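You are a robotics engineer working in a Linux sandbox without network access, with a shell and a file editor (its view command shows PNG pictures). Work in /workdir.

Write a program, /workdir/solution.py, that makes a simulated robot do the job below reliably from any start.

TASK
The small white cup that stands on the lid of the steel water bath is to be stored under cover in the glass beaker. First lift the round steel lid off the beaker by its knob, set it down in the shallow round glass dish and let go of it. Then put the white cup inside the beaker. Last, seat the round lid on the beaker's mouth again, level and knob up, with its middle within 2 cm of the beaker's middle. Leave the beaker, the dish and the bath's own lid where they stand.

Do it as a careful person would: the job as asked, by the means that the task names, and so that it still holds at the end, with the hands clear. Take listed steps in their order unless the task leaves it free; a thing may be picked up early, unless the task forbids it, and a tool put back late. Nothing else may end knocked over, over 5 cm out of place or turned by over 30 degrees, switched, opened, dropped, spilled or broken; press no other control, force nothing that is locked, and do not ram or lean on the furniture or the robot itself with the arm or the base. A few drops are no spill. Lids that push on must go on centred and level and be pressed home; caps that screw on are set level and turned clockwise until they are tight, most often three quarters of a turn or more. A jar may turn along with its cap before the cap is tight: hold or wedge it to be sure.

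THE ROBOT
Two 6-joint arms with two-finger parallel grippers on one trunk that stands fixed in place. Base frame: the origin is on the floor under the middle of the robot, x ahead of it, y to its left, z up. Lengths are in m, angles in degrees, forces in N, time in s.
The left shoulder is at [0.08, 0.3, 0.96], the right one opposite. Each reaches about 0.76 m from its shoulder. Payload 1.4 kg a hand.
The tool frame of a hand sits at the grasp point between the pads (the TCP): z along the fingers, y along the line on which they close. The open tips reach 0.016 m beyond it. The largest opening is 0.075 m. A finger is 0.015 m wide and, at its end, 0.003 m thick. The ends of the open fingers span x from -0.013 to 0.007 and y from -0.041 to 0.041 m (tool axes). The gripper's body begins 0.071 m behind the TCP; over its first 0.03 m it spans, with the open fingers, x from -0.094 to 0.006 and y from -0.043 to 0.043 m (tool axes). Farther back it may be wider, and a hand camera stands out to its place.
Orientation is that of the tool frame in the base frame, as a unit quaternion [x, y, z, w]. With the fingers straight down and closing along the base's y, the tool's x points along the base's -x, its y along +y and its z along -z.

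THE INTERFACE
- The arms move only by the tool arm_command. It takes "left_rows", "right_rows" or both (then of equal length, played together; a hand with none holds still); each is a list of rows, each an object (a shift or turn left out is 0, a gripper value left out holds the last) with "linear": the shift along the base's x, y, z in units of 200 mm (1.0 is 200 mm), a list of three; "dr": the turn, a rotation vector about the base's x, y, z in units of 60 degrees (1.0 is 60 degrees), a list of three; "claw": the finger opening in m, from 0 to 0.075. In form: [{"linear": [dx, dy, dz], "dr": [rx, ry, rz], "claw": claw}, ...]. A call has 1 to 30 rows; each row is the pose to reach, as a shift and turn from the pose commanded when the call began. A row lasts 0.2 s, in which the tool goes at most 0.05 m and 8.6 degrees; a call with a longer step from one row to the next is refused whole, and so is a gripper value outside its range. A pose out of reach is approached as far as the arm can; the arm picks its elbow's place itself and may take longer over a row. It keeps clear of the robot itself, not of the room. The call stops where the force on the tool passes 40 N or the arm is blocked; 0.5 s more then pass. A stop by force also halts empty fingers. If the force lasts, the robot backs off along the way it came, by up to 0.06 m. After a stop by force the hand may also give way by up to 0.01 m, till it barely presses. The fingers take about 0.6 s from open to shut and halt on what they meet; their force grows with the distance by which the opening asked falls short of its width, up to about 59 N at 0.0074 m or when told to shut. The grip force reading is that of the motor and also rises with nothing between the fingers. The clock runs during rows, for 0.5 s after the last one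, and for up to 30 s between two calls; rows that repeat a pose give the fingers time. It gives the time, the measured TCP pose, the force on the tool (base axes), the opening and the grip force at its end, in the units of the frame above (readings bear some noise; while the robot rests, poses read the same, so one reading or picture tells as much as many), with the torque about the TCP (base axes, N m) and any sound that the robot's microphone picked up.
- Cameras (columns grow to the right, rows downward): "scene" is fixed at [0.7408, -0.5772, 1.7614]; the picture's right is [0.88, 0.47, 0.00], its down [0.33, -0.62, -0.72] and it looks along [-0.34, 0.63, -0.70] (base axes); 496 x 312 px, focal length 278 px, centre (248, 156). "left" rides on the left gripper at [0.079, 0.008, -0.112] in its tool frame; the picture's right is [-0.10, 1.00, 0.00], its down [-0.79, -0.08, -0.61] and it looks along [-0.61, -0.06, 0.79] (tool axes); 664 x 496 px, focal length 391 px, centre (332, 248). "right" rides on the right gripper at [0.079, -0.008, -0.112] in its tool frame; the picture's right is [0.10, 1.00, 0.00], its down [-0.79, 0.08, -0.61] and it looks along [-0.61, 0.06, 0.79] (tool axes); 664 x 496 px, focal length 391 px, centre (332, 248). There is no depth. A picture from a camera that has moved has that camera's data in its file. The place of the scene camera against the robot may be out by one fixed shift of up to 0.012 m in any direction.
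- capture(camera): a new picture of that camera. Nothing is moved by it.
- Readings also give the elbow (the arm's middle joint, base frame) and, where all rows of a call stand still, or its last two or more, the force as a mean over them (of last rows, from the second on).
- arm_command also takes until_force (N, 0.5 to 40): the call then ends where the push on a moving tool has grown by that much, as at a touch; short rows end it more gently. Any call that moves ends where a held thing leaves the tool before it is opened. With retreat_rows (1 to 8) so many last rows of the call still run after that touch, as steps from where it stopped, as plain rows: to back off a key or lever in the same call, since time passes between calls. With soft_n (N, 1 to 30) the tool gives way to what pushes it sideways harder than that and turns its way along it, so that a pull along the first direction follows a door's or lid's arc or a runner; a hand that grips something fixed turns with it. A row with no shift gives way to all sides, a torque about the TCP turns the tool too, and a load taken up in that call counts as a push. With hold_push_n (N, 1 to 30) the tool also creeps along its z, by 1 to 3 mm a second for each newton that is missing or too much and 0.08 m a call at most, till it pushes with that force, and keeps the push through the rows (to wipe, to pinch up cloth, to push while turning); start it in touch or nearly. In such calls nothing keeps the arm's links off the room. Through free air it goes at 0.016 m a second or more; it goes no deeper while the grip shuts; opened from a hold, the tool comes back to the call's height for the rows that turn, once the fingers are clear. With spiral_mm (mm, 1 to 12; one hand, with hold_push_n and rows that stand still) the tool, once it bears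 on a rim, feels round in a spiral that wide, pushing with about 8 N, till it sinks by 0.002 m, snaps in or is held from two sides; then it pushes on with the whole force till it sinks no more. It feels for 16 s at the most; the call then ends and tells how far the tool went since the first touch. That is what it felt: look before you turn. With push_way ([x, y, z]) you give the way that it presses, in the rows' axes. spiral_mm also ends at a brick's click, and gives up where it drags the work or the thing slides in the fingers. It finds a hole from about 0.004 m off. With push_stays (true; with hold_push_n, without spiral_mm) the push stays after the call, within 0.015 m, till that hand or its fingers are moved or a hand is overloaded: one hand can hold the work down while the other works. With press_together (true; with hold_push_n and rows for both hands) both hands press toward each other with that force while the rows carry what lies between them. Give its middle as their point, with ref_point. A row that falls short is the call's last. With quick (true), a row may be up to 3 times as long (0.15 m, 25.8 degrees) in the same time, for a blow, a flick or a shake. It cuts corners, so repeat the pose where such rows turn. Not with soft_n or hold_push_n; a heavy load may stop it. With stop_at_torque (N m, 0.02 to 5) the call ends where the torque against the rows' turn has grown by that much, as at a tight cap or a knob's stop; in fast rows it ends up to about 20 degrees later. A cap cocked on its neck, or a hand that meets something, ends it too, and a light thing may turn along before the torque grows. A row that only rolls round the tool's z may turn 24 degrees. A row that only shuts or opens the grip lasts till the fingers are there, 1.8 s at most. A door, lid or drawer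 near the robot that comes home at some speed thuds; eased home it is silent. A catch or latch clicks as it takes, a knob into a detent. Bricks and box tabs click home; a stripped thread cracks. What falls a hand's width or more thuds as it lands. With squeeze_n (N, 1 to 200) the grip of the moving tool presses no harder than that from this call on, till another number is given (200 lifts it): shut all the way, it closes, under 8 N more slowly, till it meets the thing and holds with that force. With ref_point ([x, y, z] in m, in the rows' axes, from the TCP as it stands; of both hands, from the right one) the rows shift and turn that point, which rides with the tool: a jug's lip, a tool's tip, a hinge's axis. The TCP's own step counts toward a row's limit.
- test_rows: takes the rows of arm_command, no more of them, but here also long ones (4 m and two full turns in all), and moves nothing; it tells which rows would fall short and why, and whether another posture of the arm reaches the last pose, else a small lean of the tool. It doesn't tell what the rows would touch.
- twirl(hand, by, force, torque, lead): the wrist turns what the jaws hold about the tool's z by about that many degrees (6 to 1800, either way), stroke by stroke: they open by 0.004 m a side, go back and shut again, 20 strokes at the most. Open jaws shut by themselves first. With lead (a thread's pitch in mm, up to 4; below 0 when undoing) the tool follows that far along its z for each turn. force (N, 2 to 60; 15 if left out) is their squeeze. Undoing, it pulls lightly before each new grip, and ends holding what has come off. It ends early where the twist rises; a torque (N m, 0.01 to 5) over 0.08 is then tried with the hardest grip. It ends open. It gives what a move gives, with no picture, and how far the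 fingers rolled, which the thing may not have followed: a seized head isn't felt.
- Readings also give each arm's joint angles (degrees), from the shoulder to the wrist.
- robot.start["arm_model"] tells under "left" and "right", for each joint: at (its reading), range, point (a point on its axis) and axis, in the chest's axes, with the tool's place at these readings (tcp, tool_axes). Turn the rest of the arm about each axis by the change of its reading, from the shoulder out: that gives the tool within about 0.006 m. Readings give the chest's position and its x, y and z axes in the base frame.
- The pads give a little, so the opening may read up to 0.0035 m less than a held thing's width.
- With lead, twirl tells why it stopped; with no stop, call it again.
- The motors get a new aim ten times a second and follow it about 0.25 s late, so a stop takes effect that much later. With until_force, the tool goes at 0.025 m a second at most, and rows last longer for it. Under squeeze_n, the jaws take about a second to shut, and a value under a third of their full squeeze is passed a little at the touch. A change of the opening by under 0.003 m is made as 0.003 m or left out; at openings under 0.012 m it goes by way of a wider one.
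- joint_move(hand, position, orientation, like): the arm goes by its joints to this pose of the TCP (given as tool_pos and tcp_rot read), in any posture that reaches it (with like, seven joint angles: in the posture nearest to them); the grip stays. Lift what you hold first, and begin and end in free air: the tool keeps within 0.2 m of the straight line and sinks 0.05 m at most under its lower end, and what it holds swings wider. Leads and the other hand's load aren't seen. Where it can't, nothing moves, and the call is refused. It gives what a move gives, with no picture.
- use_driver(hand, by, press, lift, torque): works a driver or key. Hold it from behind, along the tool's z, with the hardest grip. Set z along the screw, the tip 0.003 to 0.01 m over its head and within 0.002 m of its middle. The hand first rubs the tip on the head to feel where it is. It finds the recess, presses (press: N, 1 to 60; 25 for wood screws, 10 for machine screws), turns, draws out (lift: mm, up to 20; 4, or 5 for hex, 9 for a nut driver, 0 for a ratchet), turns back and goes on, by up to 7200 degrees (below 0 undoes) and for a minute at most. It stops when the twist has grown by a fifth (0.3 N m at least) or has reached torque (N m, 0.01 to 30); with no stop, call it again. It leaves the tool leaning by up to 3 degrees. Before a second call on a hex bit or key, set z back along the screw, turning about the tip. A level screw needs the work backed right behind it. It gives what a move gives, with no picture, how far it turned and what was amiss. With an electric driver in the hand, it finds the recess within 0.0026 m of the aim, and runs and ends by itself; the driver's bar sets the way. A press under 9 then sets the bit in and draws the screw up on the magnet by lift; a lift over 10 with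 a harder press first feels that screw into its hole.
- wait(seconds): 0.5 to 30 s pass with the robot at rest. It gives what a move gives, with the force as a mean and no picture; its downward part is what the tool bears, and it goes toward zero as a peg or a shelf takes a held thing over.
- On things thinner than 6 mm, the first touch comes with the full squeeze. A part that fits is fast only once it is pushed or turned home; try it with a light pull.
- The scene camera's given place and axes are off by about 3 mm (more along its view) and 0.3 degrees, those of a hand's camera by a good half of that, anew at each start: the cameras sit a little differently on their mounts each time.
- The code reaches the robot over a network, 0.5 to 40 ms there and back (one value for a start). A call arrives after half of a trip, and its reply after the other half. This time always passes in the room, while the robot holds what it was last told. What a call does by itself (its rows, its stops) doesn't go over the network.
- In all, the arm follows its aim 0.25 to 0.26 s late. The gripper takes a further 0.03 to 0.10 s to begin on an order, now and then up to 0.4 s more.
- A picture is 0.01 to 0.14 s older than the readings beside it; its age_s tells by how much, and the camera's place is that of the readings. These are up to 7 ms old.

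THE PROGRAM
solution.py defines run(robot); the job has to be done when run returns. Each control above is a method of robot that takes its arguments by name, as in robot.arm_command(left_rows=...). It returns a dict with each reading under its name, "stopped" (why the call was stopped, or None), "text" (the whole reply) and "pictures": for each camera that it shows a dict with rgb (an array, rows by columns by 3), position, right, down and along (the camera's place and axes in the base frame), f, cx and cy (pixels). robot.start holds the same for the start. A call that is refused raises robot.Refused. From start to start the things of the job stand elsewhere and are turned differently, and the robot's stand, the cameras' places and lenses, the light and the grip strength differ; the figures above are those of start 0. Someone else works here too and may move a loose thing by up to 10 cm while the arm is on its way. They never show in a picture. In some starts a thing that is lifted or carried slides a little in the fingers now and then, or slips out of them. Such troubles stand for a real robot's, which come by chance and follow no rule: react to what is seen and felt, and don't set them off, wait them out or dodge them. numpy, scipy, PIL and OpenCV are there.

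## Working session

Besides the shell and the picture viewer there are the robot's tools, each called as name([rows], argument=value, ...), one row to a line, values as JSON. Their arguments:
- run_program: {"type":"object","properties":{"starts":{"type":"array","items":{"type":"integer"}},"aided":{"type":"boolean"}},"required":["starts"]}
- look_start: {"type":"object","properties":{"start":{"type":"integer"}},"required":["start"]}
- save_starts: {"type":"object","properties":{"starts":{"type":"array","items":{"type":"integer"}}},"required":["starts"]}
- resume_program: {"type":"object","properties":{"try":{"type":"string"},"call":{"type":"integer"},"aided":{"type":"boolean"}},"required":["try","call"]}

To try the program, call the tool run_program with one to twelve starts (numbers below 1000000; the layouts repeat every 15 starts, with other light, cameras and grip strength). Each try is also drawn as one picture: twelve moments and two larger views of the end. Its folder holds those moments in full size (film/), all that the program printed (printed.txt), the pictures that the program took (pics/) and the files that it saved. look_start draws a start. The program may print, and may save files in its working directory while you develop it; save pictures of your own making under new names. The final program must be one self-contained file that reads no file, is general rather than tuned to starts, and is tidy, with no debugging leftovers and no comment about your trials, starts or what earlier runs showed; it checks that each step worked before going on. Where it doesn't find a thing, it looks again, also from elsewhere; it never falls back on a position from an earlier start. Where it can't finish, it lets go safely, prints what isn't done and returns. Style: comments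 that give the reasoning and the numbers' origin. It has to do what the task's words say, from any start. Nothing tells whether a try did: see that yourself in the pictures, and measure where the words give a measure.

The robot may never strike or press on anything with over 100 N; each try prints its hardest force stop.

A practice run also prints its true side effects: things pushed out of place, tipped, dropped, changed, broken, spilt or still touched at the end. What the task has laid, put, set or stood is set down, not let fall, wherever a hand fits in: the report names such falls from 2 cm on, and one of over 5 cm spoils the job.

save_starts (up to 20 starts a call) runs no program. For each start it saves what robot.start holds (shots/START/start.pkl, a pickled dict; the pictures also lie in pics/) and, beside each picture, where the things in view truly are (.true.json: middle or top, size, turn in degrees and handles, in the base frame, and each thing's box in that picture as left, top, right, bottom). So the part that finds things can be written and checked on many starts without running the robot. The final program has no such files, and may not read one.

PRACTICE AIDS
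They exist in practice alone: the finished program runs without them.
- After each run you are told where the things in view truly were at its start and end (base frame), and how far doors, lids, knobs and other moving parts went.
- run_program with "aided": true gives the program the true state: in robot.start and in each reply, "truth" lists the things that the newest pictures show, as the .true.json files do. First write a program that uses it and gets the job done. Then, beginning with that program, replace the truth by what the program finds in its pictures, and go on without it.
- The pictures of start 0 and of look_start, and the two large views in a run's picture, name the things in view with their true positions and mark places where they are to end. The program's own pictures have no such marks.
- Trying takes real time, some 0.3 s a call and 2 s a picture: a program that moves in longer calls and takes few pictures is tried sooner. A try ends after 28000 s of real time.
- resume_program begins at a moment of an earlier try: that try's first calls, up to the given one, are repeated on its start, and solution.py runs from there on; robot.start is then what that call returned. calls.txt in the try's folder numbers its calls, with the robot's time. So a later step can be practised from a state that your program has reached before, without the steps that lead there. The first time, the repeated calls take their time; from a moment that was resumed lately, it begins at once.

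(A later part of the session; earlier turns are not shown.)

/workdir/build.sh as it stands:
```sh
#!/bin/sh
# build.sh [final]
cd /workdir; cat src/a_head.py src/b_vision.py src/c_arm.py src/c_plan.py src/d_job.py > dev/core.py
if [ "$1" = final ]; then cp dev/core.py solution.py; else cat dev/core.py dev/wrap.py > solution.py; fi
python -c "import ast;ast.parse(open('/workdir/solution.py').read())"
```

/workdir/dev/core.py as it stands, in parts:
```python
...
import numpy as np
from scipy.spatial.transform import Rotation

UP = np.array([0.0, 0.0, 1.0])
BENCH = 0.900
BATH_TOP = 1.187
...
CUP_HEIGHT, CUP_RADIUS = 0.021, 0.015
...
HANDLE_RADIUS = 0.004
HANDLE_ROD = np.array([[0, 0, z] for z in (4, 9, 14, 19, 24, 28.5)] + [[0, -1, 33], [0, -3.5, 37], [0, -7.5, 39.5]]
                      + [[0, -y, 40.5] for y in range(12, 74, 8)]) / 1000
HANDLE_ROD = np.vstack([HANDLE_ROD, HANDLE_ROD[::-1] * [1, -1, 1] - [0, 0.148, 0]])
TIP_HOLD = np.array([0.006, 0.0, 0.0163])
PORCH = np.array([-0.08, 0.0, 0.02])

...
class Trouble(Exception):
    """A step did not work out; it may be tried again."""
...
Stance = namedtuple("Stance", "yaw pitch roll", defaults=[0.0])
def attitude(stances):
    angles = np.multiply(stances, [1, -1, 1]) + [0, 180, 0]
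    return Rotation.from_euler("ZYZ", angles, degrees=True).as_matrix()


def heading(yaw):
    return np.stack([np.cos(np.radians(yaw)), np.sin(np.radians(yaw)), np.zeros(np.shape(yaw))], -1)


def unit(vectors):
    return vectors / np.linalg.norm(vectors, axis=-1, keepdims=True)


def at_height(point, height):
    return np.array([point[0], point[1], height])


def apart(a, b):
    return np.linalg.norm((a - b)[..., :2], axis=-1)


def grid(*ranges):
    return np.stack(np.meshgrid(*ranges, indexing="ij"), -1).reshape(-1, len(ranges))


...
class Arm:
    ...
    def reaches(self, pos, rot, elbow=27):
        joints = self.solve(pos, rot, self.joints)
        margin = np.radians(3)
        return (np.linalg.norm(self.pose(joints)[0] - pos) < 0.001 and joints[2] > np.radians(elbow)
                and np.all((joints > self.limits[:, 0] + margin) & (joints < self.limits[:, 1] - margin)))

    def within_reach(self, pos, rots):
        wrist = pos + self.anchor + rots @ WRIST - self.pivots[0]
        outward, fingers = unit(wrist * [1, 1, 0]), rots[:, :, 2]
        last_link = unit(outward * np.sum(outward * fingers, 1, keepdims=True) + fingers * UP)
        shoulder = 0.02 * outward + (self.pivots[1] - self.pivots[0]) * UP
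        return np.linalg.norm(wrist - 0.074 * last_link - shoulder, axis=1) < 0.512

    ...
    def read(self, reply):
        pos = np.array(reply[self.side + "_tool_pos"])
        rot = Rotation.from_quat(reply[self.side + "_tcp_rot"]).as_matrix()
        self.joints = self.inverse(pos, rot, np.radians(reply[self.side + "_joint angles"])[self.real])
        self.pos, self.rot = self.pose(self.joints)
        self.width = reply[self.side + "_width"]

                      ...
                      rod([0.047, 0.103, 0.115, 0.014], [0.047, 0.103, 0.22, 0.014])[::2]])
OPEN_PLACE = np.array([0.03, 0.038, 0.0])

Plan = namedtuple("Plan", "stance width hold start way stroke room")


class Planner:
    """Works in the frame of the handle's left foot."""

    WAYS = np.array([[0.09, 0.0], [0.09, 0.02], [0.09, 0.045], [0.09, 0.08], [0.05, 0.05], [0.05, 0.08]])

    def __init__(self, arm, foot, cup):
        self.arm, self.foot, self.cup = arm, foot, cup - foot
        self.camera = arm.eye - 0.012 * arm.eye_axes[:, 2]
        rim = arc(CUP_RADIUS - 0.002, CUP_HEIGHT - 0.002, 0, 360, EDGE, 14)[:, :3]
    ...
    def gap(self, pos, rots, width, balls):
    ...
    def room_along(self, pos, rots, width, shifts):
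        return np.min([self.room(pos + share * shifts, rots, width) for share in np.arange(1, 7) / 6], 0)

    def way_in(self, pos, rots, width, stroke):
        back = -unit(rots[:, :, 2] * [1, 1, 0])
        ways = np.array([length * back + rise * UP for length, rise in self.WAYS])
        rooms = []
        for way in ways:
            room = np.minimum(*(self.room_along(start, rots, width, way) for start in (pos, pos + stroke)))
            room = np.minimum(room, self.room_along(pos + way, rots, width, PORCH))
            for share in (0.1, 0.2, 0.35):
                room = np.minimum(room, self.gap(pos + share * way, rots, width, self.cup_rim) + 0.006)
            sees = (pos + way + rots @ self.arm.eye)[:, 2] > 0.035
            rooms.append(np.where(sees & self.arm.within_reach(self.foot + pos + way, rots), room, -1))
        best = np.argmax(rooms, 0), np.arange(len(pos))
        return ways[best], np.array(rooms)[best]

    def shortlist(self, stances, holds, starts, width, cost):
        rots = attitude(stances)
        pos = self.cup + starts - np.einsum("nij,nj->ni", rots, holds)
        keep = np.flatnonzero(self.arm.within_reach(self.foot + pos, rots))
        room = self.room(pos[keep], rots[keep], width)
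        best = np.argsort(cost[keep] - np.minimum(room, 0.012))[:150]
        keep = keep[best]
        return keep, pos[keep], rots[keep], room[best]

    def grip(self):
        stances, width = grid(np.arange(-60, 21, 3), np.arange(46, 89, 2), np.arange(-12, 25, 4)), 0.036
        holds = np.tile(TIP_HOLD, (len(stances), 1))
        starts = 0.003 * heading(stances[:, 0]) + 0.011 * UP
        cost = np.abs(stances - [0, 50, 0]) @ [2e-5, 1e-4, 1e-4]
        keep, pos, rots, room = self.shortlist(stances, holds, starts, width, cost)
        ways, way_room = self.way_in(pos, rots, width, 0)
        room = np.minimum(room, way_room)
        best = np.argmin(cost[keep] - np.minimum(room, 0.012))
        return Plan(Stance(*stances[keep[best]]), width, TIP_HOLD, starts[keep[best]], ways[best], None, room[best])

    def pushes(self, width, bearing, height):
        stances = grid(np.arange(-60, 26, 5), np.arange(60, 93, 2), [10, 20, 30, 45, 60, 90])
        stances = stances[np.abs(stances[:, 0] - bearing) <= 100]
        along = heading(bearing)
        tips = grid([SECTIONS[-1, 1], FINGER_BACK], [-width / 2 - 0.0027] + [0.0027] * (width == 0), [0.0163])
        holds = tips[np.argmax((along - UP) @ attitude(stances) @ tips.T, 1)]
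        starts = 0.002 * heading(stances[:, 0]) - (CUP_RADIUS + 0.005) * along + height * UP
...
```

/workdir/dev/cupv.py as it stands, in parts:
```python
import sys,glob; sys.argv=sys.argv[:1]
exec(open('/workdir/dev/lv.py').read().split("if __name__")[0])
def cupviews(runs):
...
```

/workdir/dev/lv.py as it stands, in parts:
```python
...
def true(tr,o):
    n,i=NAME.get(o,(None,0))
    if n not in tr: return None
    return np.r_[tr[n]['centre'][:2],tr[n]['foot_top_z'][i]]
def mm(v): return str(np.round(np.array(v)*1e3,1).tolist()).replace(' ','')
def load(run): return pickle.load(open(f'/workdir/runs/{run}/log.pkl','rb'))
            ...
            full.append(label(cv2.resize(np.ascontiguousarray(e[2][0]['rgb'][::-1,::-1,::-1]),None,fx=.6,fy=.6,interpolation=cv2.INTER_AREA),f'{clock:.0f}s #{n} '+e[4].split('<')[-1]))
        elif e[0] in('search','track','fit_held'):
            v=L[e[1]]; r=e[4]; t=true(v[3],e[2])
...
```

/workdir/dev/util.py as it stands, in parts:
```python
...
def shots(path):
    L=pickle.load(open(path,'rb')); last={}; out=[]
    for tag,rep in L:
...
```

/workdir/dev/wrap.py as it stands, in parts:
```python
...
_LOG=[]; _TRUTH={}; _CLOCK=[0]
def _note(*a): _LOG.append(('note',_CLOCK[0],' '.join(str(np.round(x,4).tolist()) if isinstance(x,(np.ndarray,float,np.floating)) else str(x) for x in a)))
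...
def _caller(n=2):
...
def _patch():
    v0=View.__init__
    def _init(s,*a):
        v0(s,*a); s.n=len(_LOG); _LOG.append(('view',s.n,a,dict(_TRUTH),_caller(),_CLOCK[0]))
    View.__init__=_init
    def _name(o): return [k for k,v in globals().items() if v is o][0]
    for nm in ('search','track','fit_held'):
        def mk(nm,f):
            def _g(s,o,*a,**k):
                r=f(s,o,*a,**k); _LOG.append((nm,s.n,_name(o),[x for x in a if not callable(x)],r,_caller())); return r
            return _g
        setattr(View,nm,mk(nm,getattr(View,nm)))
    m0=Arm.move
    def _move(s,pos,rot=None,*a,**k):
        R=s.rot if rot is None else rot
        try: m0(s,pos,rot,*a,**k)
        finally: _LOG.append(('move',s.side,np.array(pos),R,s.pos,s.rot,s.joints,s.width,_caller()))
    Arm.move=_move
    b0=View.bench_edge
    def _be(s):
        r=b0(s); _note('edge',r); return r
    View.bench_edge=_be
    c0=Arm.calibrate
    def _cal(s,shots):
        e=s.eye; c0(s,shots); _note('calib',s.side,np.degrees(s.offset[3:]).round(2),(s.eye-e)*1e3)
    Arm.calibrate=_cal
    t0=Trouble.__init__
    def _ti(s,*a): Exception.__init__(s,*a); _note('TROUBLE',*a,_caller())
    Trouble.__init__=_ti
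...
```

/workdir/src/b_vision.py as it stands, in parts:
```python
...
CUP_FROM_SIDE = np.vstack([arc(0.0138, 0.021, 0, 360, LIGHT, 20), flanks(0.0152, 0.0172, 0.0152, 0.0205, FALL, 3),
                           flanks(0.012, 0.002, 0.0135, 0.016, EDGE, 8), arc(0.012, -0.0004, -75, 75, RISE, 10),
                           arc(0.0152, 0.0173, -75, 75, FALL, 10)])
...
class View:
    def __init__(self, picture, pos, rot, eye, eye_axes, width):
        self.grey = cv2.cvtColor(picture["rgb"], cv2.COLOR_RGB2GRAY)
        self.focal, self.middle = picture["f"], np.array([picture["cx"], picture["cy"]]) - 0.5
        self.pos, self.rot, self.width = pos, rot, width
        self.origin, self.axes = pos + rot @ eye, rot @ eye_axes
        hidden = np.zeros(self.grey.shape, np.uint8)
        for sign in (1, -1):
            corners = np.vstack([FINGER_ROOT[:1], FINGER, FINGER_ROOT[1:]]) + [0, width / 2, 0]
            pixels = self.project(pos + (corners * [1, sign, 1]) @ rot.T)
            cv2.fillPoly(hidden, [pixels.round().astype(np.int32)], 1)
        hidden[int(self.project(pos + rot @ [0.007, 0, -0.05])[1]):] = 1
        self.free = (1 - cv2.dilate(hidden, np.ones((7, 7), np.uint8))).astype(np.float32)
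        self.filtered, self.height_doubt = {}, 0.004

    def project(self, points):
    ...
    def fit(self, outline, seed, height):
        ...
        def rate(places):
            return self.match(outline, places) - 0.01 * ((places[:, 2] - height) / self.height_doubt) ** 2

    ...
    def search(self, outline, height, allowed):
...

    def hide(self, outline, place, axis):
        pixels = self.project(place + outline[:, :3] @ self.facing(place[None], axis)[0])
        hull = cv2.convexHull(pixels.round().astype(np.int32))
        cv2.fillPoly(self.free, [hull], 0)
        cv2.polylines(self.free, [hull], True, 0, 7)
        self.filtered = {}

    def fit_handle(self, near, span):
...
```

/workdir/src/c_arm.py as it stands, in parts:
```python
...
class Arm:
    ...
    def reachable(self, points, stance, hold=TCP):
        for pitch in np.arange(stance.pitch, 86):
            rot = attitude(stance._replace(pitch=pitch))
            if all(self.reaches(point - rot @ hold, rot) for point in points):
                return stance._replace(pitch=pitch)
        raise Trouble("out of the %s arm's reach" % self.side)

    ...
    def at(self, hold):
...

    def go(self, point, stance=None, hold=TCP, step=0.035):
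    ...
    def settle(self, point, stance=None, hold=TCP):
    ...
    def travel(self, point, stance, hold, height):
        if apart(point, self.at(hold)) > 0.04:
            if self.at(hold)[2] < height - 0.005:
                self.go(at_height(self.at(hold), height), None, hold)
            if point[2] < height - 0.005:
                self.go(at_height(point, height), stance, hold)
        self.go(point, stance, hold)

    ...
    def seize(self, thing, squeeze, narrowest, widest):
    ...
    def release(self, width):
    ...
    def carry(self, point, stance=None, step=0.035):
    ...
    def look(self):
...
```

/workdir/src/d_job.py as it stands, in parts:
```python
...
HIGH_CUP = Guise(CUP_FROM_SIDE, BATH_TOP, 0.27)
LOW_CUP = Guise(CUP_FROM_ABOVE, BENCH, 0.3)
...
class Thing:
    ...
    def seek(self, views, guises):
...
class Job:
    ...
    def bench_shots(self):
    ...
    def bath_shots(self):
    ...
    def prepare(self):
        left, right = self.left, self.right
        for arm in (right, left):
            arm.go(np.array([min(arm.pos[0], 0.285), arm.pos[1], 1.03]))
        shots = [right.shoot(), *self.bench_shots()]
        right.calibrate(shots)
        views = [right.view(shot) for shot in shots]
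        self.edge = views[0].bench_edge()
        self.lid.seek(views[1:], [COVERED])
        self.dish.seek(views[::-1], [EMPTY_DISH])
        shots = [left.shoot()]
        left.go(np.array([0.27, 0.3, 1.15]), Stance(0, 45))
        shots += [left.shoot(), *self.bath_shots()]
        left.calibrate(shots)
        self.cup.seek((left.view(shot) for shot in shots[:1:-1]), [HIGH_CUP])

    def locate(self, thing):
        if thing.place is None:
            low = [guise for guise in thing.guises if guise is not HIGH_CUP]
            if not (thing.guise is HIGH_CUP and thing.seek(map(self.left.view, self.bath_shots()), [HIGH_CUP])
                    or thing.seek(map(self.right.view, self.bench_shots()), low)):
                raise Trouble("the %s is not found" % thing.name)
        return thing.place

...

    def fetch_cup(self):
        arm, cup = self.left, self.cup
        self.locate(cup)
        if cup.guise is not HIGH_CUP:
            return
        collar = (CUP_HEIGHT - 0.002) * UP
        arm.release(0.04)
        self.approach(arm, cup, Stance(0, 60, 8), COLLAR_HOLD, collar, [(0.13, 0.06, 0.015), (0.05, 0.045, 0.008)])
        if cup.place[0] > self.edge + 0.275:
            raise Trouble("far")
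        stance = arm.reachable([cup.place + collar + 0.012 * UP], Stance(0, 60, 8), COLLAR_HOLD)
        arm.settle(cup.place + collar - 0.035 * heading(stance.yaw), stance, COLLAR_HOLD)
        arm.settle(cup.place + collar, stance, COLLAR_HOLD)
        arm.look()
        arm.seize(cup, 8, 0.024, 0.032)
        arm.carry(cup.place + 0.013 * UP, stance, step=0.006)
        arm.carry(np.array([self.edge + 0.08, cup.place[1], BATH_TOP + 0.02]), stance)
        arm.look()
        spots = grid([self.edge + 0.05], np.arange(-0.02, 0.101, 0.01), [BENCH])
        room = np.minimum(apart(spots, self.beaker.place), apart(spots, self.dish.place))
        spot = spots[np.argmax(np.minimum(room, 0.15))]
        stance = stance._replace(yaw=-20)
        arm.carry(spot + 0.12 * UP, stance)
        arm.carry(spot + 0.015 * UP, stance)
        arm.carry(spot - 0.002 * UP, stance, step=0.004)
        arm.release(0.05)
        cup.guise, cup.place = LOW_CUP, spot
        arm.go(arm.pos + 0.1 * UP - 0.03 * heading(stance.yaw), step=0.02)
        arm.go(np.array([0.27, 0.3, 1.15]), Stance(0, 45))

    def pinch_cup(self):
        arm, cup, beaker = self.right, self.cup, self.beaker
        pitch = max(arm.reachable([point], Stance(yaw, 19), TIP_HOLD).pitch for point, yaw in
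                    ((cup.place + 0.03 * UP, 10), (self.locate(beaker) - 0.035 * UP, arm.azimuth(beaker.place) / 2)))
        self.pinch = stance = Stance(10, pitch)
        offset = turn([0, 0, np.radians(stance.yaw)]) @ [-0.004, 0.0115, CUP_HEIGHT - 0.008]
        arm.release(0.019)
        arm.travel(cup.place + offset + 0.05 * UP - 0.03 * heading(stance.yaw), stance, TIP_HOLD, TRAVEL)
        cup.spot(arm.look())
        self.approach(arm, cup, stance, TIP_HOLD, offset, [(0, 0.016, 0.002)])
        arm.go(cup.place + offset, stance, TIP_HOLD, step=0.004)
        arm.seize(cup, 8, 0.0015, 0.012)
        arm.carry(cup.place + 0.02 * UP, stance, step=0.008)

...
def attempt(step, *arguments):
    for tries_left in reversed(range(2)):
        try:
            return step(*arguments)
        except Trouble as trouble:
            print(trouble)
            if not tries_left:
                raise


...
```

```bash
cd /workdir && python - <<'E'
s=open('src/b_vision.py').read()
s=s.replace("""        self.filtered, self.height_doubt = {}, 0.004
""","""        self.filtered = {}
""")
s=s.replace("/ self.height_doubt) ** 2","/ 0.004) ** 2")
open('src/b_vision.py','w').write(s)
s=open('src/a_head.py').read()
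s=s.replace("(4, 9, 14, 19, 24, 28.5)] + [[0, -1, 33], [0, -3.5, 37], [0, -7.5, 39.5]]","(4, 9, 14, 19, 24, 28)] + [[0, -1, 32.5], [0, -3.5, 36.5], [0, -7.5, 39]]").replace("[[0, -y, 40.5]","[[0, -y, 40]")
s=s.replace("PORCH = np.array([-0.08, 0.0, 0.02])","PORCH = np.array([-0.07, 0.0, 0.0])")
open('src/a_head.py','w').write(s)
s=open('src/c_plan.py').read()
i=s.index("OPEN_PLACE ="); j=s.index("class Planner")
s=s[:i]+'''Plan = namedtuple("Plan", "stance width hold start way stroke room")


def awkwardness(cups):
    return np.linalg.norm((cups - [0.05, 0.037, 0]) * [0.4, 1, 0], axis=-1) + 1.5 * np.maximum(0.05 - apart(cups, 0), 0)


'''+s[j:]
i=s.index("    def way_in")
s=s[:i]+'''    def way_in(self, pos, rots, width, stroke):
        back = -unit(rots[:, :, 2] * [1, 1, 0])
        ways = np.array([length * back + rise * UP for length, rise in self.WAYS])
        rooms = []
        for way in ways:
            room = [self.room_along(pos, rots, width, way), self.room_along(pos + way, rots, width, PORCH)]
            room += [self.gap(pos + share * way, rots, width, self.cup_rim) + 0.008 for share in (0.1, 0.2, 0.35)]
            if stroke is None:
                cups = self.cup_rim[:, :3] + np.linspace(0 * way, way, 12)[:, :, None]
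                room.append(cdist(cups.reshape(-1, 3), HANDLE_ROD).reshape(12, len(pos), -1).min((0, 2)) - 0.006)
            else:
                room.append(self.room_along(pos + stroke, rots, width, way))
            rooms.append(np.where(self.arm.within_reach(self.foot + pos + way, rots), np.min(room, 0), -1))
        best = np.argmax(rooms, 0), np.arange(len(pos))
        return ways[best], np.array(rooms)[best]

    def place(self, stances, holds, starts, width):
        rots = attitude(stances)
        pos = self.cup + starts - np.einsum("nij,nj->ni", rots, holds)
        return pos, rots, np.where(self.arm.within_reach(self.foot + pos, rots), self.room(pos, rots, width), -1)

    def grip(self):
        stances, width = grid(np.arange(-48, 16, 3), np.arange(50, 87, 2), np.arange(-12, 25, 4)), 0.037
        starts = 0.003 * heading(stances[:, 0]) + 0.011 * UP
        cost = np.abs(stances - [0, 50, 0]) @ [2e-5, 1e-4, 1e-4]
        pos, rots, room = self.place(stances, TIP_HOLD[None], starts, width)
        top = np.argsort(cost - np.minimum(room, 0.012))[:100]
        ways, way_room = self.way_in(pos[top], rots[top], width, None)
        room = np.minimum(room[top], way_room)
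        best = np.argmin(cost[top] - np.minimum(room, 0.012))
        return Plan(Stance(*stances[top[best]]), width, TIP_HOLD, starts[top[best]], ways[best], None, room[best])

    def push(self, width, rolls, height, past, slip):
        stances = grid(np.arange(-56, 13, 4), np.arange(68, 89, 2), rolls)
        ahead, aside, along = (heading(stances[:, 0] + angle) for angle in (0, 90, 90 + slip))
        hold = TIP_HOLD - [0, width / 2, 0]
        starts = past * ahead - (CUP_RADIUS + 0.004) * aside + height * UP
        pos, rots, room = self.place(stances, hold[None], starts, width)
        keep = np.flatnonzero(room >= min(room.max(), 0))
        lengths = np.arange(0.004, 0.036 if slip else 0.08, 0.004)[:, None, None]
        strokes = lengths * along[keep]
        rooms = np.array([np.minimum(room[keep], self.room(pos[keep] + s, rots[keep], width)) for s in strokes])
        rooms = np.minimum.accumulate(rooms)
        ends = self.cup + (lengths * np.cos(np.radians(slip)) - 0.004) * aside[keep] - .42 * lengths * np.sin(np.radians(slip)) * ahead[keep]
        gain = awkwardness(self.cup) - awkwardness(ends)

        def worth(gain, room):
            return np.where(gain > 0.006, gain, -1) + 8 * np.minimum(room, 0.004) + 2 * np.minimum(room, 0.008)

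        length, top = np.unravel_index(np.argsort(-worth(gain, rooms), None)[:30], gain.shape)
        ways, way_room = self.way_in(pos[keep[top]], rots[keep[top]], width, strokes[length, top])
        room = np.minimum(rooms[length, top], way_room)
        worths = worth(gain[length, top], room)
        best = np.argmax(worths)
        index = keep[top[best]]
        self.ends[tuple(strokes[length[best], top[best]])] = ends[length[best], top[best]]
        return worths[best], Plan(Stance(*stances[index]), width, hold, starts[index], ways[best],
                                  strokes[length[best], top[best]], room[best])

    def plan(self):
        grip = self.grip()
        if grip.room > 0.0045:
            return grip
        self.ends = {}
        worth, push = max((self.push(width, rolls, height, *slant) for width, rolls in ((0, (0, 10, 20, 30, 45)), (0.075, (75, 90)))
                           for height in (0.009, 0.014) for slant in SLANTS), key=lambda option: option[0])
        return push if worth > -0.5 and push.room > grip.room else grip
'''
open('src/c_plan.py','w').write(s)
s=open('src/a_head.py').read()
s=s.replace("from scipy.spatial.transform","from scipy.spatial.distance import cdist\nfrom scipy.spatial.transform")
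open('src/a_head.py','w').write(s)
E
./build.sh; cat > dev/sim.py <<'E'
import pickle,sys,time
exec(open('/workdir/dev/core.py').read())
class R0: start=pickle.load(open('/workdir/shots/0/start.pkl','rb'))
l=Arm(R0,'left'); SLANTS=eval(sys.argv[2])
first=np.array([[.619,.335,1.187],[.569,.385,1.187],[.619,.235,1.187],[.569,.435,1.187]][int(sys.argv[1])]); foot=first+[-.024,-.035,0]
C=eval(sys.argv[3]) if len(sys.argv)>3 else [(0,0),(-57,-16),(-70,-38),(-8,-59),(-5,-78),(10,-59),(21,-76),(30,-52),(45,-66),(46,-38),(52,-60)]
for d in C:
    c=first+np.r_[d,0]/1e3; o=''; t=time.time()
    for k in range(6):
        P=Planner(l,foot,c); p=P.plan(); rot=attitude(p.stance)
        o+=' (%d,%d) %d,%d,%d%s r%.0f %s'%(*((c-first)[:2]*1e3).round(),*p.stance,'o' if p.width>.05 else '',p.room*1e3,'' if l.reaches(c+p.start-rot@p.hold,rot) else ' UNREACH')
        if p.stroke is None: o+='GRIP w%d'%(p.way[2]*1e3); break
        o+='%d>'%(np.degrees(np.arctan2(p.stroke[1],p.stroke[0]))-p.stance.yaw-89.5); c=foot+P.ends[tuple(p.stroke)]
    print(o,'%.0fs'%(time.time()-t),flush=True)
E
(python dev/sim.py 0 "[(.003,0)]" > dev/g0.txt &  python dev/sim.py 0 "[(.003,0),(.009,25)]" > dev/g1.txt; wait); cat dev/g0.txt; echo; cat dev/g1.txt
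```

```text
 (0,0) -21,74,4 r11 GRIP w45 1s
 (-57,-16) 0,58,0 r11 GRIP w0 1s
 (-70,-38) 0,56,0 r11 GRIP w0 1s
 (-8,-59) -20,70,90o r7 0> (-1,-40) 12,70,90o r8 0> (-4,-28) -33,70,16 r-2 GRIP w0 7s
 (-5,-78) -32,70,90o r8 0> (10,-54) 4,72,90o r7 0> (8,-30) 12,78,90o r4 0> (7,-22) -48,88,10 r0 0> (21,-9) -30,86,12 r9 GRIP w80 10s
 (10,-59) 0,72,90o r6 0> (10,-31) 8,72,90o r3 0> (9,-23) -52,86,10 r2 0> (18,-16) -33,76,8 r6 GRIP w0 6s
 (21,-76) -4,72,90o r7 0> (24,-36) 4,78,90o r5 0> (23,-28) -52,82,20 r5 0> (33,-21) -36,86,12 r5 GRIP w0 6s
 (30,-52) 0,78,90o r5 0> (30,-32) -52,86,20 r4 0> (39,-25) -40,80,20 r5 0> (50,-12) -30,82,20 r5 GRIP w0 5s
 (45,-66) -12,78,90o r4 0> (47,-54) -12,80,90o r2 0> (49,-46) -8,82,90o r0 0> (50,-39) -48,88,20 r1 0> (59,-30) -44,82,30 r5 0> (68,-22) -27,80,12 r1 GRIP w0 11s
 (46,-38) -52,82,30 r3 0> (55,-31) -44,80,30 r5 0> (64,-22) -30,80,16 r2 GRIP w0 6s
 (52,-60) -12,82,90o r-1 0> (54,-52) -16,82,90o r-3 0> (56,-44) -48,84,20 r-1 0> (65,-36) -36,84,12 r-2 GRIP w0 7s

 (0,0) -21,74,4 r11 GRIP w45 1s
 (-57,-16) 0,58,0 r11 GRIP w0 1s
 (-70,-38) 0,56,0 r11 GRIP w0 1s
 (-8,-59) -20,70,90o r7 0> (-1,-40) 12,70,90o r8 0> (-4,-28) -33,70,16 r-2 GRIP w0 13s
 (-5,-78) -32,70,90o r8 0> (10,-54) 4,72,90o r7 0> (8,-30) 12,78,90o r4 0> (7,-22) -48,88,10 r0 0> (21,-9) -30,86,12 r9 GRIP w80 18s
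 (10,-59) 0,72,90o r6 0> (10,-31) 8,72,90o r3 0> (9,-23) -52,86,10 r2 0> (18,-16) -33,76,8 r6 GRIP w0 9s
 (21,-76) -4,72,90o r7 0> (24,-36) 4,78,90o r5 0> (23,-28) -52,82,20 r5 0> (33,-21) -36,86,12 r5 GRIP w0 13s
 (30,-52) 0,78,90o r5 0> (30,-32) -52,86,20 r4 0> (39,-25) -40,80,20 r5 0> (50,-12) -30,82,20 r5 GRIP w0 12s
 (45,-66) -12,78,90o r4 0> (47,-54) -12,80,90o r2 0> (49,-46) -8,82,90o r0 0> (50,-39) -52,84,30 r1 25> (57,-30) -44,82,30 r5 0> (65,-21) -44,80,45 r3 25> 16s
 (46,-38) -52,82,30 r3 0> (55,-31) -44,80,30 r5 0> (64,-22) -44,80,45 r2 25> (73,-6) -21,80,20 r5 GRIP w0 8s
 (52,-60) -12,82,90o r-1 0> (54,-52) -16,82,90o r-3 0> (56,-44) -48,84,20 r-1 0> (65,-36) -36,84,12 r-2 GRIP w0 12s
```

```bash
cd /workdir && python - <<'E'
s=open('src/c_plan.py').read()
i=s.index("def awkwardness"); j=s.index("class Planner")
s=s[:i]+'''def awkwardness(cups):
    from_bar = np.hypot(cups[..., 0], np.maximum(cups[..., 1], 0))
    return np.linalg.norm((cups - [0.05, 0.037, 0]) * [0.4, 1, 0], axis=-1) + 3 * np.maximum(0.05 - from_bar, 0)


'''+s[j:]
i=s.index("    def push(")
s=s[:i]+'''    def push(self, width, rolls, face, past, slip):
        options = grid(np.arange(-64, 13, 4), np.arange(68, 89, 2), rolls, [0.009, 0.014])
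        stances, heights = options[:, :3], options[:, 3:]
        ahead, aside, along = (heading(stances[:, 0] + face + angle) for angle in (-90, 0, slip))
        hold = TIP_HOLD - [0, width / 2, 0]
        starts = past * ahead - (CUP_RADIUS + 0.003) * aside + heights * UP
        pos, rots, room = self.place(stances, hold[None], starts, width)
        keep = np.flatnonzero(room >= min(room.max(), 0))
        lengths = np.arange(0.004, 0.036 if slip else 0.08, 0.004)[:, None, None]
        strokes = lengths * along[keep]
        rooms = np.array([np.minimum(room[keep], self.room(pos[keep] + s, rots[keep], width)) for s in strokes])
        rooms = np.minimum.accumulate(rooms)
        ends = self.cup + (lengths * np.cos(np.radians(slip)) - 0.004) * aside[keep] - .42 * lengths * np.sin(np.radians(slip)) * ahead[keep]
        gain = awkwardness(self.cup) - awkwardness(ends)

        def worth(gain, room):
            return np.where(gain > 0.006, gain, -1) + 4 * np.minimum(room, 0.004) + 2 * np.minimum(room, 0.008)

        length, top = np.unravel_index(np.argsort(-worth(gain, rooms), None)[:30], gain.shape)
        ways, way_room = self.way_in(pos[keep[top]], rots[keep[top]], width, strokes[length, top])
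        room = np.minimum(rooms[length, top], way_room)
        worths = worth(gain[length, top], room)
        best = np.argmax(worths)
        index = keep[top[best]]
        self.ends[tuple(strokes[length[best], top[best]])] = ends[length[best], top[best]]
        return worths[best], Plan(Stance(*stances[index]), width, hold, starts[index], ways[best],
                                  strokes[length[best], top[best]], room[best])

    def plan(self):
        grip = self.grip()
        if grip.room > 0.0045:
            return grip
        self.ends = {}
        worth, push = max((self.push(*manner) for manner in PUSHES), key=lambda option: option[0])
        return push if worth > -0.5 and push.room > grip.room else grip
'''
open('src/c_plan.py','w').write(s)
s=open('dev/sim.py').read()
s=s.replace("SLANTS=eval(sys.argv[2])","U=(75,90); C_=(0,10,20,30,45); PUSHES=[(.075,(90,),0,-.0065,0),(.075,U,90,.002,0),(0,C_,90,.003,0)]+eval(sys.argv[2])")
open('dev/sim.py','w').write(s)
E
./build.sh; (python dev/sim.py 0 "[]" > dev/g0.txt &  python dev/sim.py 0 "[(.075,U,90,.005,12),(0,C_,90,.009,25)]" > dev/g1.txt; wait); tail -8 dev/g0.txt; echo; tail -8 dev/g1.txt
```

```text
 (-8,-59) 8,76,90o r8 -89> (32,-53) 0,78,90o r5 0> (32,-33) -56,84,30 r4 0> (42,-27) -40,80,20 r5 0> (52,-14) -30,78,20 r4 GRIP w0 10s
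 (-5,-78) 12,76,90o r7 -89> (26,-71) 0,76,90o r5 0> (26,-31) -52,84,20 r4 0> (36,-24) -40,86,20 r5 0> (49,-9) -27,78,20 r6 GRIP w0 11s
 (10,-59) 8,72,90o r8 -89> (30,-56) 0,74,90o r5 0> (30,-32) -56,84,30 r4 0> (40,-26) -40,86,20 r4 0> (53,-10) -27,78,20 r5 GRIP w0 9s
 (21,-76) -8,72,90o r6 0> (26,-40) 0,72,90o r6 0> (26,-32) -52,82,20 r3 0> (35,-25) -40,82,20 r4 0> (48,-10) -27,76,20 r5 GRIP w0 9s
 (30,-52) 0,74,90o r5 0> (30,-32) -52,84,20 r4 0> (39,-25) -40,82,20 r6 0> (50,-12) -30,82,20 r5 GRIP w0 8s
 (45,-66) -8,80,90o r2 0> (48,-42) -8,76,90o r-2 0> (49,-34) -48,82,30 r2 0> (61,-24) -40,84,30 r3 0> (72,-11) -24,80,20 r4 GRIP w0 10s
 (46,-38) -52,82,30 r2 0> (55,-31) -44,80,30 r4 0> (64,-22) -30,80,16 r2 GRIP w0 7s
 (52,-60) -12,82,90o r-0 0> (54,-52) -12,82,90o r-3 0> (56,-40) -45,84,20 r-2 GRIP w0 6s

 (-8,-59) 8,76,90o r8 -89> (32,-53) 0,78,90o r5 0> (32,-33) -56,84,30 r4 0> (42,-27) -44,84,20 r6 25> (47,-17) -40,80,30 r8 25> (51,-7) -24,80,16 r5 GRIP w0 18s
 (-5,-78) 12,76,90o r7 -89> (26,-71) 0,76,90o r5 0> (26,-31) -52,84,20 r4 0> (36,-24) -40,86,20 r5 0> (49,-9) -27,78,20 r6 GRIP w0 12s
 (10,-59) 8,72,90o r8 -89> (30,-56) 0,74,90o r5 0> (30,-32) -56,84,30 r4 0> (40,-26) -40,86,20 r4 0> (53,-10) -27,78,20 r5 GRIP w0 12s
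 (21,-76) -8,72,90o r6 0> (26,-40) 0,72,90o r6 0> (26,-32) -52,82,20 r3 0> (35,-25) -44,86,20 r5 25> (43,-12) -30,76,20 r6 GRIP w0 13s
 (30,-52) 0,74,90o r5 0> (30,-32) -52,84,20 r4 0> (39,-25) -40,82,20 r6 0> (50,-12) -30,82,20 r5 GRIP w0 10s
 (45,-66) -12,78,90o r5 12> (47,-50) -8,80,90o r3 0> (48,-42) -8,80,90o r-1 12> (48,-35) -52,84,30 r3 25> (54,-26) -44,82,30 r5 25> (59,-16) -33,82,24 r4 GRIP w0 18s
 (46,-38) -52,82,30 r2 0> (55,-31) -44,80,30 r4 0> (64,-22) -44,80,45 r2 25> (73,-6) -21,80,20 r5 GRIP w0 9s
 (52,-60) -12,82,90o r-0 0> (54,-52) -12,82,90o r-3 0> (56,-40) -52,84,30 r-1 25> (63,-32) -44,82,30 r1 0> (74,-20) -27,80,20 r3 GRIP w20 14s
```

```bash
cd /workdir && cp src/d_job.py dev/d_job_old.py && python - <<'E'
s=open('src/c_plan.py').read()
s=s.replace("""                room.append(cdist(cups.reshape(-1, 3), HANDLE_ROD).reshape(12, len(pos), -1).min((0, 2)) - 0.006)
""","""                room.append(cdist(cups.reshape(-1, 3), HANDLE_ROD).reshape(12, len(pos), -1).min((0, 2)) - 0.006)
                room.append(way[:, 2] / 2)
""")
s=s.replace("        self.ends[tuple(strokes[length[best], top[best]])] = ends[length[best], top[best]]\n","")
s=s.replace("        self.ends = {}\n","")
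s=s.replace("""Plan = namedtuple(""","""UNDER_BAR, PAST_LEG = (0.075, (75, 90)), (0.0, (0, 10, 20, 30, 45))
PUSHES = [(0.075, (90,), 0, -0.0065, 0), (*UNDER_BAR, 90, 0.002, 0), (*UNDER_BAR, 90, 0.005, 12),
          (*PAST_LEG, 90, 0.003, 0), (*PAST_LEG, 90, 0.009, 25)]

Plan = namedtuple(""")
open('src/c_plan.py','w').write(s)

s=open('src/c_arm.py').read()
s=s.replace("np.arange(stance.pitch, 86)","np.arange(stance.pitch, 91)")
s=s.replace("""        if apart(point, self.at(hold)) > 0.04:
            if self.at(hold)[2] < height - 0.005:
                self.go(at_height(self.at(hold), height), None, hold)
""","""        here = self.at(hold)
        if apart(point, here) > 0.04:
            if here[2] < height - 0.005:
                self.go(at_height(here, height), None, hold)
            near, far = sorted((here, point), key=lambda end: end[0])
            if np.abs(far - near)[:2].min() > 0.015 and max(near[1], far[1]) > -0.2:
                self.go(np.array([near[0], far[1], max(height, here[2])]), stance, hold)
""")
open('src/c_arm.py','w').write(s)

s=open('src/d_job.py').read()
i=s.index("    def fetch_cup"); j=s.index("    def pinch_cup")
s=s[:i]+'''    def look_over_bath(self, point, stance, hold=TIP_HOLD):
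        self.left.go(point, stance, hold)
        view = self.left.look()
        foot, score = view.fit_handle(self.handle, [0.016, 0.016, 0.012])
        if score < 0.08:
            raise Trouble("the handle of the bath's lid is not made out")
        self.handle, moved = foot, foot - self.handle
        return view, moved

    def find_cup_on_bath(self):
        def on_lid(places):
            return (np.abs(places - self.handle - [0.01, -0.06, 0])[:, :2] < [0.105, 0.13]).all(1)

        for offset, yaw in (([-0.085, -0.02, 0.055], 0), ([-0.085, 0.04, 0.055], -30), ([-0.12, -0.07, 0.07], 0)):
            view, _ = self.look_over_bath(self.handle + offset, Stance(yaw, 60))
            place, score = view.search(CUP_FROM_SIDE, self.handle[2], on_lid)
            if score > HIGH_CUP.least:
                self.cup.place = at_height(place, self.handle[2])
                return True
        return False

    def aim_at_cup(self):
        arm, cup = self.left, self.cup
        plan = Planner(arm, self.handle, cup.place).plan()
        for _ in range(3):
            yaw, pitch, roll = plan.stance
            porch = at_height(cup.place + plan.start + plan.way + PORCH, self.handle[2] + 0.045)
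            view, moved = self.look_over_bath(porch, Stance(yaw, min(pitch, 60 + roll / 5), roll), plan.hold)
            cup.place = cup.place + moved
            cup.spot(view)
            cup.place[2] = self.handle[2]
            plan = Planner(arm, self.handle, cup.place).plan()
            if abs(plan.stance.yaw - yaw) < 20 and abs(plan.stance.roll - roll) < 40:
                break
        return plan

    def reach_for_cup(self):
        arm, cup = self.left, self.cup
        stance, width, hold, start, way, stroke, room = self.aim_at_cup()
        _note('plan', (cup.place - self.handle + [-.024, -.035, 0]).round(3), stance, width, start, way, stroke, room)
        if room < -0.004:
            raise Trouble("the hand does not fit in to the cup")
        point = cup.place + start
        arm.release(width)
        arm.go(point + way + PORCH, stance, hold)
        try:
            for share in (1, 0.5, 0.2, 0):
                arm.settle(point + share * way, stance, hold)
            if stroke is None:
                arm.seize(cup, 8, 0.024, 0.032)
                point = point + 0.004 * UP
            else:
                point = point + stroke
            arm.settle(point, stance, hold)
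        finally:
            if stroke is None and not arm.load:
                arm.release(width)
            for offset in (0.3 * way, way, way + PORCH):
                arm.go(point + offset, stance, hold, step=0.015)

    def set_cup_down(self):
        arm, cup = self.left, self.cup
        foot = arm.at(arm.load.foot)
        arm.carry(np.array([min(foot[0], self.edge + 0.08), foot[1], foot[2]]))
        spots = grid([self.edge + 0.05], np.arange(-0.02, 0.101, 0.01), [BENCH])
        room = np.minimum(apart(spots, self.beaker.place), apart(spots, self.dish.place))
        spot = spots[np.argmax(np.minimum(room, 0.15))]
        stance = arm.stance._replace(yaw=-20)
        arm.carry(spot + 0.12 * UP, stance)
        arm.carry(spot + 0.015 * UP, stance)
        arm.carry(spot - 0.002 * UP, stance, step=0.004)
        arm.release(0.05)
        cup.guise, cup.place = LOW_CUP, spot
        arm.go(arm.pos + 0.1 * UP - 0.03 * heading(stance.yaw), step=0.02)

    def fetch_cup(self):
        arm, cup = self.left, self.cup
        for _ in range(8):
            if arm.load or cup.guise is not HIGH_CUP:
                break
            if self.find_cup_on_bath():
                self.reach_for_cup()
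            else:
                cup.guise, cup.place = LOW_CUP, None
        if arm.load:
            self.set_cup_down()
        if cup.guise is HIGH_CUP:
            raise Trouble("the cup is still behind the handle")
        arm.go(np.array([0.27, 0.3, 1.15]), Stance(0, 45))
        self.locate(cup)

'''+s[j:]
s=s.replace("""        self.cup.seek((left.view(shot) for shot in shots[:1:-1]), [HIGH_CUP])
""","""        fits = [left.view(shot).fit_handle(np.array([0.57, 0.3, BATH_TOP]), [0.1, 0.2, 0.012]) for shot in shots[2:]]
        self.handle, score = max(fits, key=lambda found: found[1])
        if score < 0.1:
            raise Trouble("the handle of the bath's lid is not found")
""")
s=s.replace("""            if not (thing.guise is HIGH_CUP and thing.seek(map(self.left.view, self.bath_shots()), [HIGH_CUP])
                    or thing.seek(map(self.right.view, self.bench_shots()), low)):
""","""            if not thing.seek(map(self.right.view, self.bench_shots()), low):
""")
s=s.replace("reversed(range(2))","reversed(range(4))")
open('src/d_job.py','w').write(s)

s=open('dev/wrap.py').read()
s=s.replace("""    m0=Arm.move""","""    h0=View.fit_handle
    def _fh(s,near,span):
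        r=h0(s,near,span); _LOG.append(('fit_handle',s.n,'HANDLE',[near],r,_caller())); return r
    View.fit_handle=_fh
    m0=Arm.move""")
s=s.replace("s.joints,s.width,_caller()))","s.joints,s.width,_caller(),dict(_TRUTH)))")
open('dev/wrap.py','w').write(s)
s=open('dev/lv.py').read()
s=s.replace("elif e[0] in('search','track','fit_held'):","""elif e[0]=='fit_handle':
            v=L[e[1]]; r=e[4]; t=true(v[3],'CUP'); c0=globals().get('c0',t)
            if '-q' not in O: print(f'{clock:.0f}s #{n} handle {r[1]:.2f} chg',mm(r[0]-e[3][0]),*(['err',mm(r[0]-c0-[-.024,-.035,0]),'true cup',mm(t-c0),v[3]['small white cup']['tilt']] if t is not None else []))
        elif e[0] in('search','track','fit_held'):""")
open('dev/lv.py','w').write(s)
E
./build.sh
```

```text
(no output)
```

run_program(starts=[15,8,41], aided=true)

```text
start 15: the program ran to its end; ended at 162 s after 122 calls; force stops 0; side effects: none; picture: runs/015_start15/film.png
truly, at the start (base frame, m): plug middle [0.593, -0.172, 1.008], turned -115.0 degrees; petri dish middle [0.447, -0.264, 0.907], turned 127.0 degrees; small white cup middle [0.619, 0.335, 1.198], turned -90.0 degrees; lab beaker middle [0.594, -0.17, 0.947], turned -115.0 degrees; air pump middle [0.483, 0.504, 0.949], turned -15.0 degrees; outer rig lead middle [0.384, 0.697, 0.781]; inner rig lead middle [0.387, 0.722, 0.779]
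truly, at the end (base frame, m): plug middle [0.594, -0.171, 1.008], turned -115.0 degrees; petri dish middle [0.448, -0.263, 0.907], turned 127.0 degrees; small white cup middle [0.607, -0.174, 0.915], turned -86.0 degrees; lab beaker middle [0.595, -0.17, 0.947], turned -117.0 degrees; warming bath return hose middle [0.723, 0.03, 1.283]; air pump middle [0.483, 0.504, 0.949], turned -15.0 degrees; steel bath lid middle [0.615, 0.16, 1.207], turned -90.0 degrees; rotameter valve middle [0.61, 0.403, 1.288], turned to 0.0 degrees (shut 0.0, open 270.0); warming bath cord middle [0.942, -0.183, 1.148]; warming bath switch middle [0.802, 0.154, 1.231], turned to 10.0 degrees (shut -10.0, open 10.0)
truly, parts that move: rotameter valve turns from 0 (shut) to 270 (open) degrees: 0 at the start, 0 to 0 on the way, 0 at the end; air pump knob turns from 0 (shut) to 270 (open) degrees: 0 at the start, 0 to 0 on the way, 0 at the end; centre boss thumb screw turns from 0 (shut) to 180 (open) degrees: -0 at the start, -0 to -0 on the way, -0 at the end; upper boss thumb screw turns from 0 (shut) to 180 (open) degrees: -0 at the start, -0 to -0 on the way, -0 at the end; lower boss thumb screw turns from 0 (shut) to 180 (open) degrees: -0 at the start, -0 to -0 on the way, -0 at the end; lower boss wing screw turns from 0 (shut) to 180 (open) degrees: 0 at the start, 0 to 0 on the way, 0 at the end; upper boss wing screw turns from 0 (shut) to 180 (open) degrees: 0 at the start, 0 to 0 on the way, 0 at the end; centre boss wing screw turns from 0 (shut) to 180 (open) degrees: 0 at the start, 0 to 0 on the way, 0 at the end

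start 8: the program ran to its end; ended at 182 s after 134 calls; force stops 1, the hardest at 40 N; side effects: petri dish was pushed out of place; sk sink drain1 plug is still touched; picture: runs/015_start8/film.png
truly, at the start (base frame, m): plug middle [0.519, -0.132, 1.008], turned -120.0 degrees; petri dish middle [0.579, -0.313, 0.907], turned -53.0 degrees; small white cup middle [0.619, 0.335, 1.198], turned -90.0 degrees; lab beaker middle [0.52, -0.13, 0.947], turned -120.0 degrees; air pump middle [0.483, 0.504, 0.949], turned -15.0 degrees; air pump knob middle [0.468, 0.503, 1.004], turned to 0.0 degrees (shut 0.0, open 270.0)
truly, at the end (base frame, m): plug middle [0.659, -0.306, 0.917], turned -113.0 degrees; petri dish middle [0.654, -0.306, 0.907], turned -35.0 degrees; small white cup middle [0.645, -0.328, 0.924], turned -73.0 degrees; lab beaker middle [0.521, -0.131, 0.947], turned -121.0 degrees; air pump knob middle [0.468, 0.503, 1.004], turned to 0.0 degrees (shut 0.0, open 270.0); air pump middle [0.483, 0.504, 0.949], turned -15.0 degrees; steel bath lid middle [0.615, 0.16, 1.207], turned -90.0 degrees; rotameter valve middle [0.61, 0.403, 1.288], turned to 0.0 degrees (shut 0.0, open 270.0); warming bath cord middle [0.942, -0.183, 1.148]
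truly, parts that move: air pump knob turns from 0 (shut) to 270 (open) degrees: 0 at the start, 0 to 0 on the way, 0 at the end; rotameter valve turns from 0 (shut) to 270 (open) degrees: 0 at the start, 0 to 0 on the way, 0 at the end; upper boss thumb screw turns from 0 (shut) to 180 (open) degrees: -0 at the start, -0 to -0 on the way, -0 at the end; centre boss thumb screw turns from 0 (shut) to 180 (open) degrees: -0 at the start, -0 to -0 on the way, -0 at the end; upper boss wing screw turns from 0 (shut) to 180 (open) degrees: 0 at the start, 0 to 0 on the way, 0 at the end; lower boss thumb screw turns from 0 (shut) to 180 (open) degrees: -0 at the start, -0 to -0 on the way, -0 at the end; lower boss wing screw turns from 0 (shut) to 180 (open) degrees: 0 at the start, 0 to 0 on the way, 0 at the end; centre boss wing screw turns from 0 (shut) to 180 (open) degrees: 0 at the start, 0 to 0 on the way, 0 at the end
the fingers have missed the lid
the fingers have missed the lid
the fingers have missed the lid
the right arm stopped: stopped in row 3 (right hand): the force on the tool passed its limit at 40 N (the readings are from after the stop); the commanded pose is now the measured one
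gave up

start 41: the program ran to its end; ended at 177 s after 129 calls; force stops 0; side effects: none; picture: runs/015_start41/film.png
truly, at the start (base frame, m): plug middle [0.419, -0.167, 1.008], turned 99.0 degrees; petri dish middle [0.433, -0.401, 0.907], turned 38.0 degrees; small white cup middle [0.569, 0.285, 1.198], turned -90.0 degrees; lab beaker middle [0.419, -0.169, 0.947], turned 99.0 degrees; air pump knob middle [0.418, 0.453, 1.004], turned to 0.0 degrees (shut 0.0, open 270.0); air pump middle [0.433, 0.454, 0.949], turned -15.0 degrees; steel bath lid middle [0.565, 0.11, 1.207], turned -90.0 degrees; rotameter valve middle [0.56, 0.353, 1.288], turned to 0.0 degrees (shut 0.0, open 270.0); lower boss thumb screw middle [0.652, 0.438, 1.114], turned to -0.0 degrees (shut 0.0, open 180.0); lower boss wing screw middle [0.673, 0.435, 1.151], turned to 0.0 degrees (shut 0.0, open 180.0); centre boss thumb screw middle [0.652, 0.438, 1.226], turned to -0.0 degrees (shut 0.0, open 180.0); beige supply hose middle [0.7, 0.437, 1.125]; outer rig lead middle [0.334, 0.647, 0.781]; beige pump hose middle [0.611, 0.587, 0.913]
truly, at the end (base frame, m): plug middle [0.424, -0.167, 1.008], turned 99.0 degrees; petri dish middle [0.434, -0.402, 0.907], turned 38.0 degrees; small white cup middle [0.433, -0.171, 0.915], turned -83.0 degrees; lab beaker middle [0.423, -0.168, 0.947], turned 100.0 degrees; air pump middle [0.433, 0.454, 0.949], turned -15.0 degrees; rotameter valve middle [0.56, 0.353, 1.288], turned to 0.0 degrees (shut 0.0, open 270.0); steel bath lid middle [0.565, 0.11, 1.207], turned -90.0 degrees; warming bath return hose middle [0.673, -0.02, 1.283]; lower boss thumb screw middle [0.652, 0.438, 1.114], turned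 to -0.0 degrees (shut 0.0, open 180.0); centre boss thumb screw middle [0.652, 0.438, 1.226], turned to -0.0 degrees (shut 0.0, open 180.0); lower boss wing screw middle [0.673, 0.435, 1.151], turned to 0.0 degrees (shut 0.0, open 180.0)
truly, parts that move: air pump knob turns from 0 (shut) to 270 (open) degrees: 0 at the start, 0 to 0 on the way, 0 at the end; rotameter valve turns from 0 (shut) to 270 (open) degrees: 0 at the start, 0 to 0 on the way, 0 at the end; lower boss thumb screw turns from 0 (shut) to 180 (open) degrees: -0 at the start, -0 to -0 on the way, -0 at the end; lower boss wing screw turns from 0 (shut) to 180 (open) degrees: 0 at the start, 0 to 0 on the way, 0 at the end; centre boss thumb screw turns from 0 (shut) to 180 (open) degrees: -0 at the start, -0 to -0 on the way, -0 at the end; centre boss wing screw turns from 0 (shut) to 180 (open) degrees: 0 at the start, 0 to 0 on the way, 0 at the end; upper boss thumb screw turns from 0 (shut) to 180 (open) degrees: -0 at the start, -0 to -0 on the way, -0 at the end; upper boss wing screw turns from 0 (shut) to 180 (open) degrees: 0 at the start, 0 to 0 on the way, 0 at the end
the fingers have missed the cup
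```

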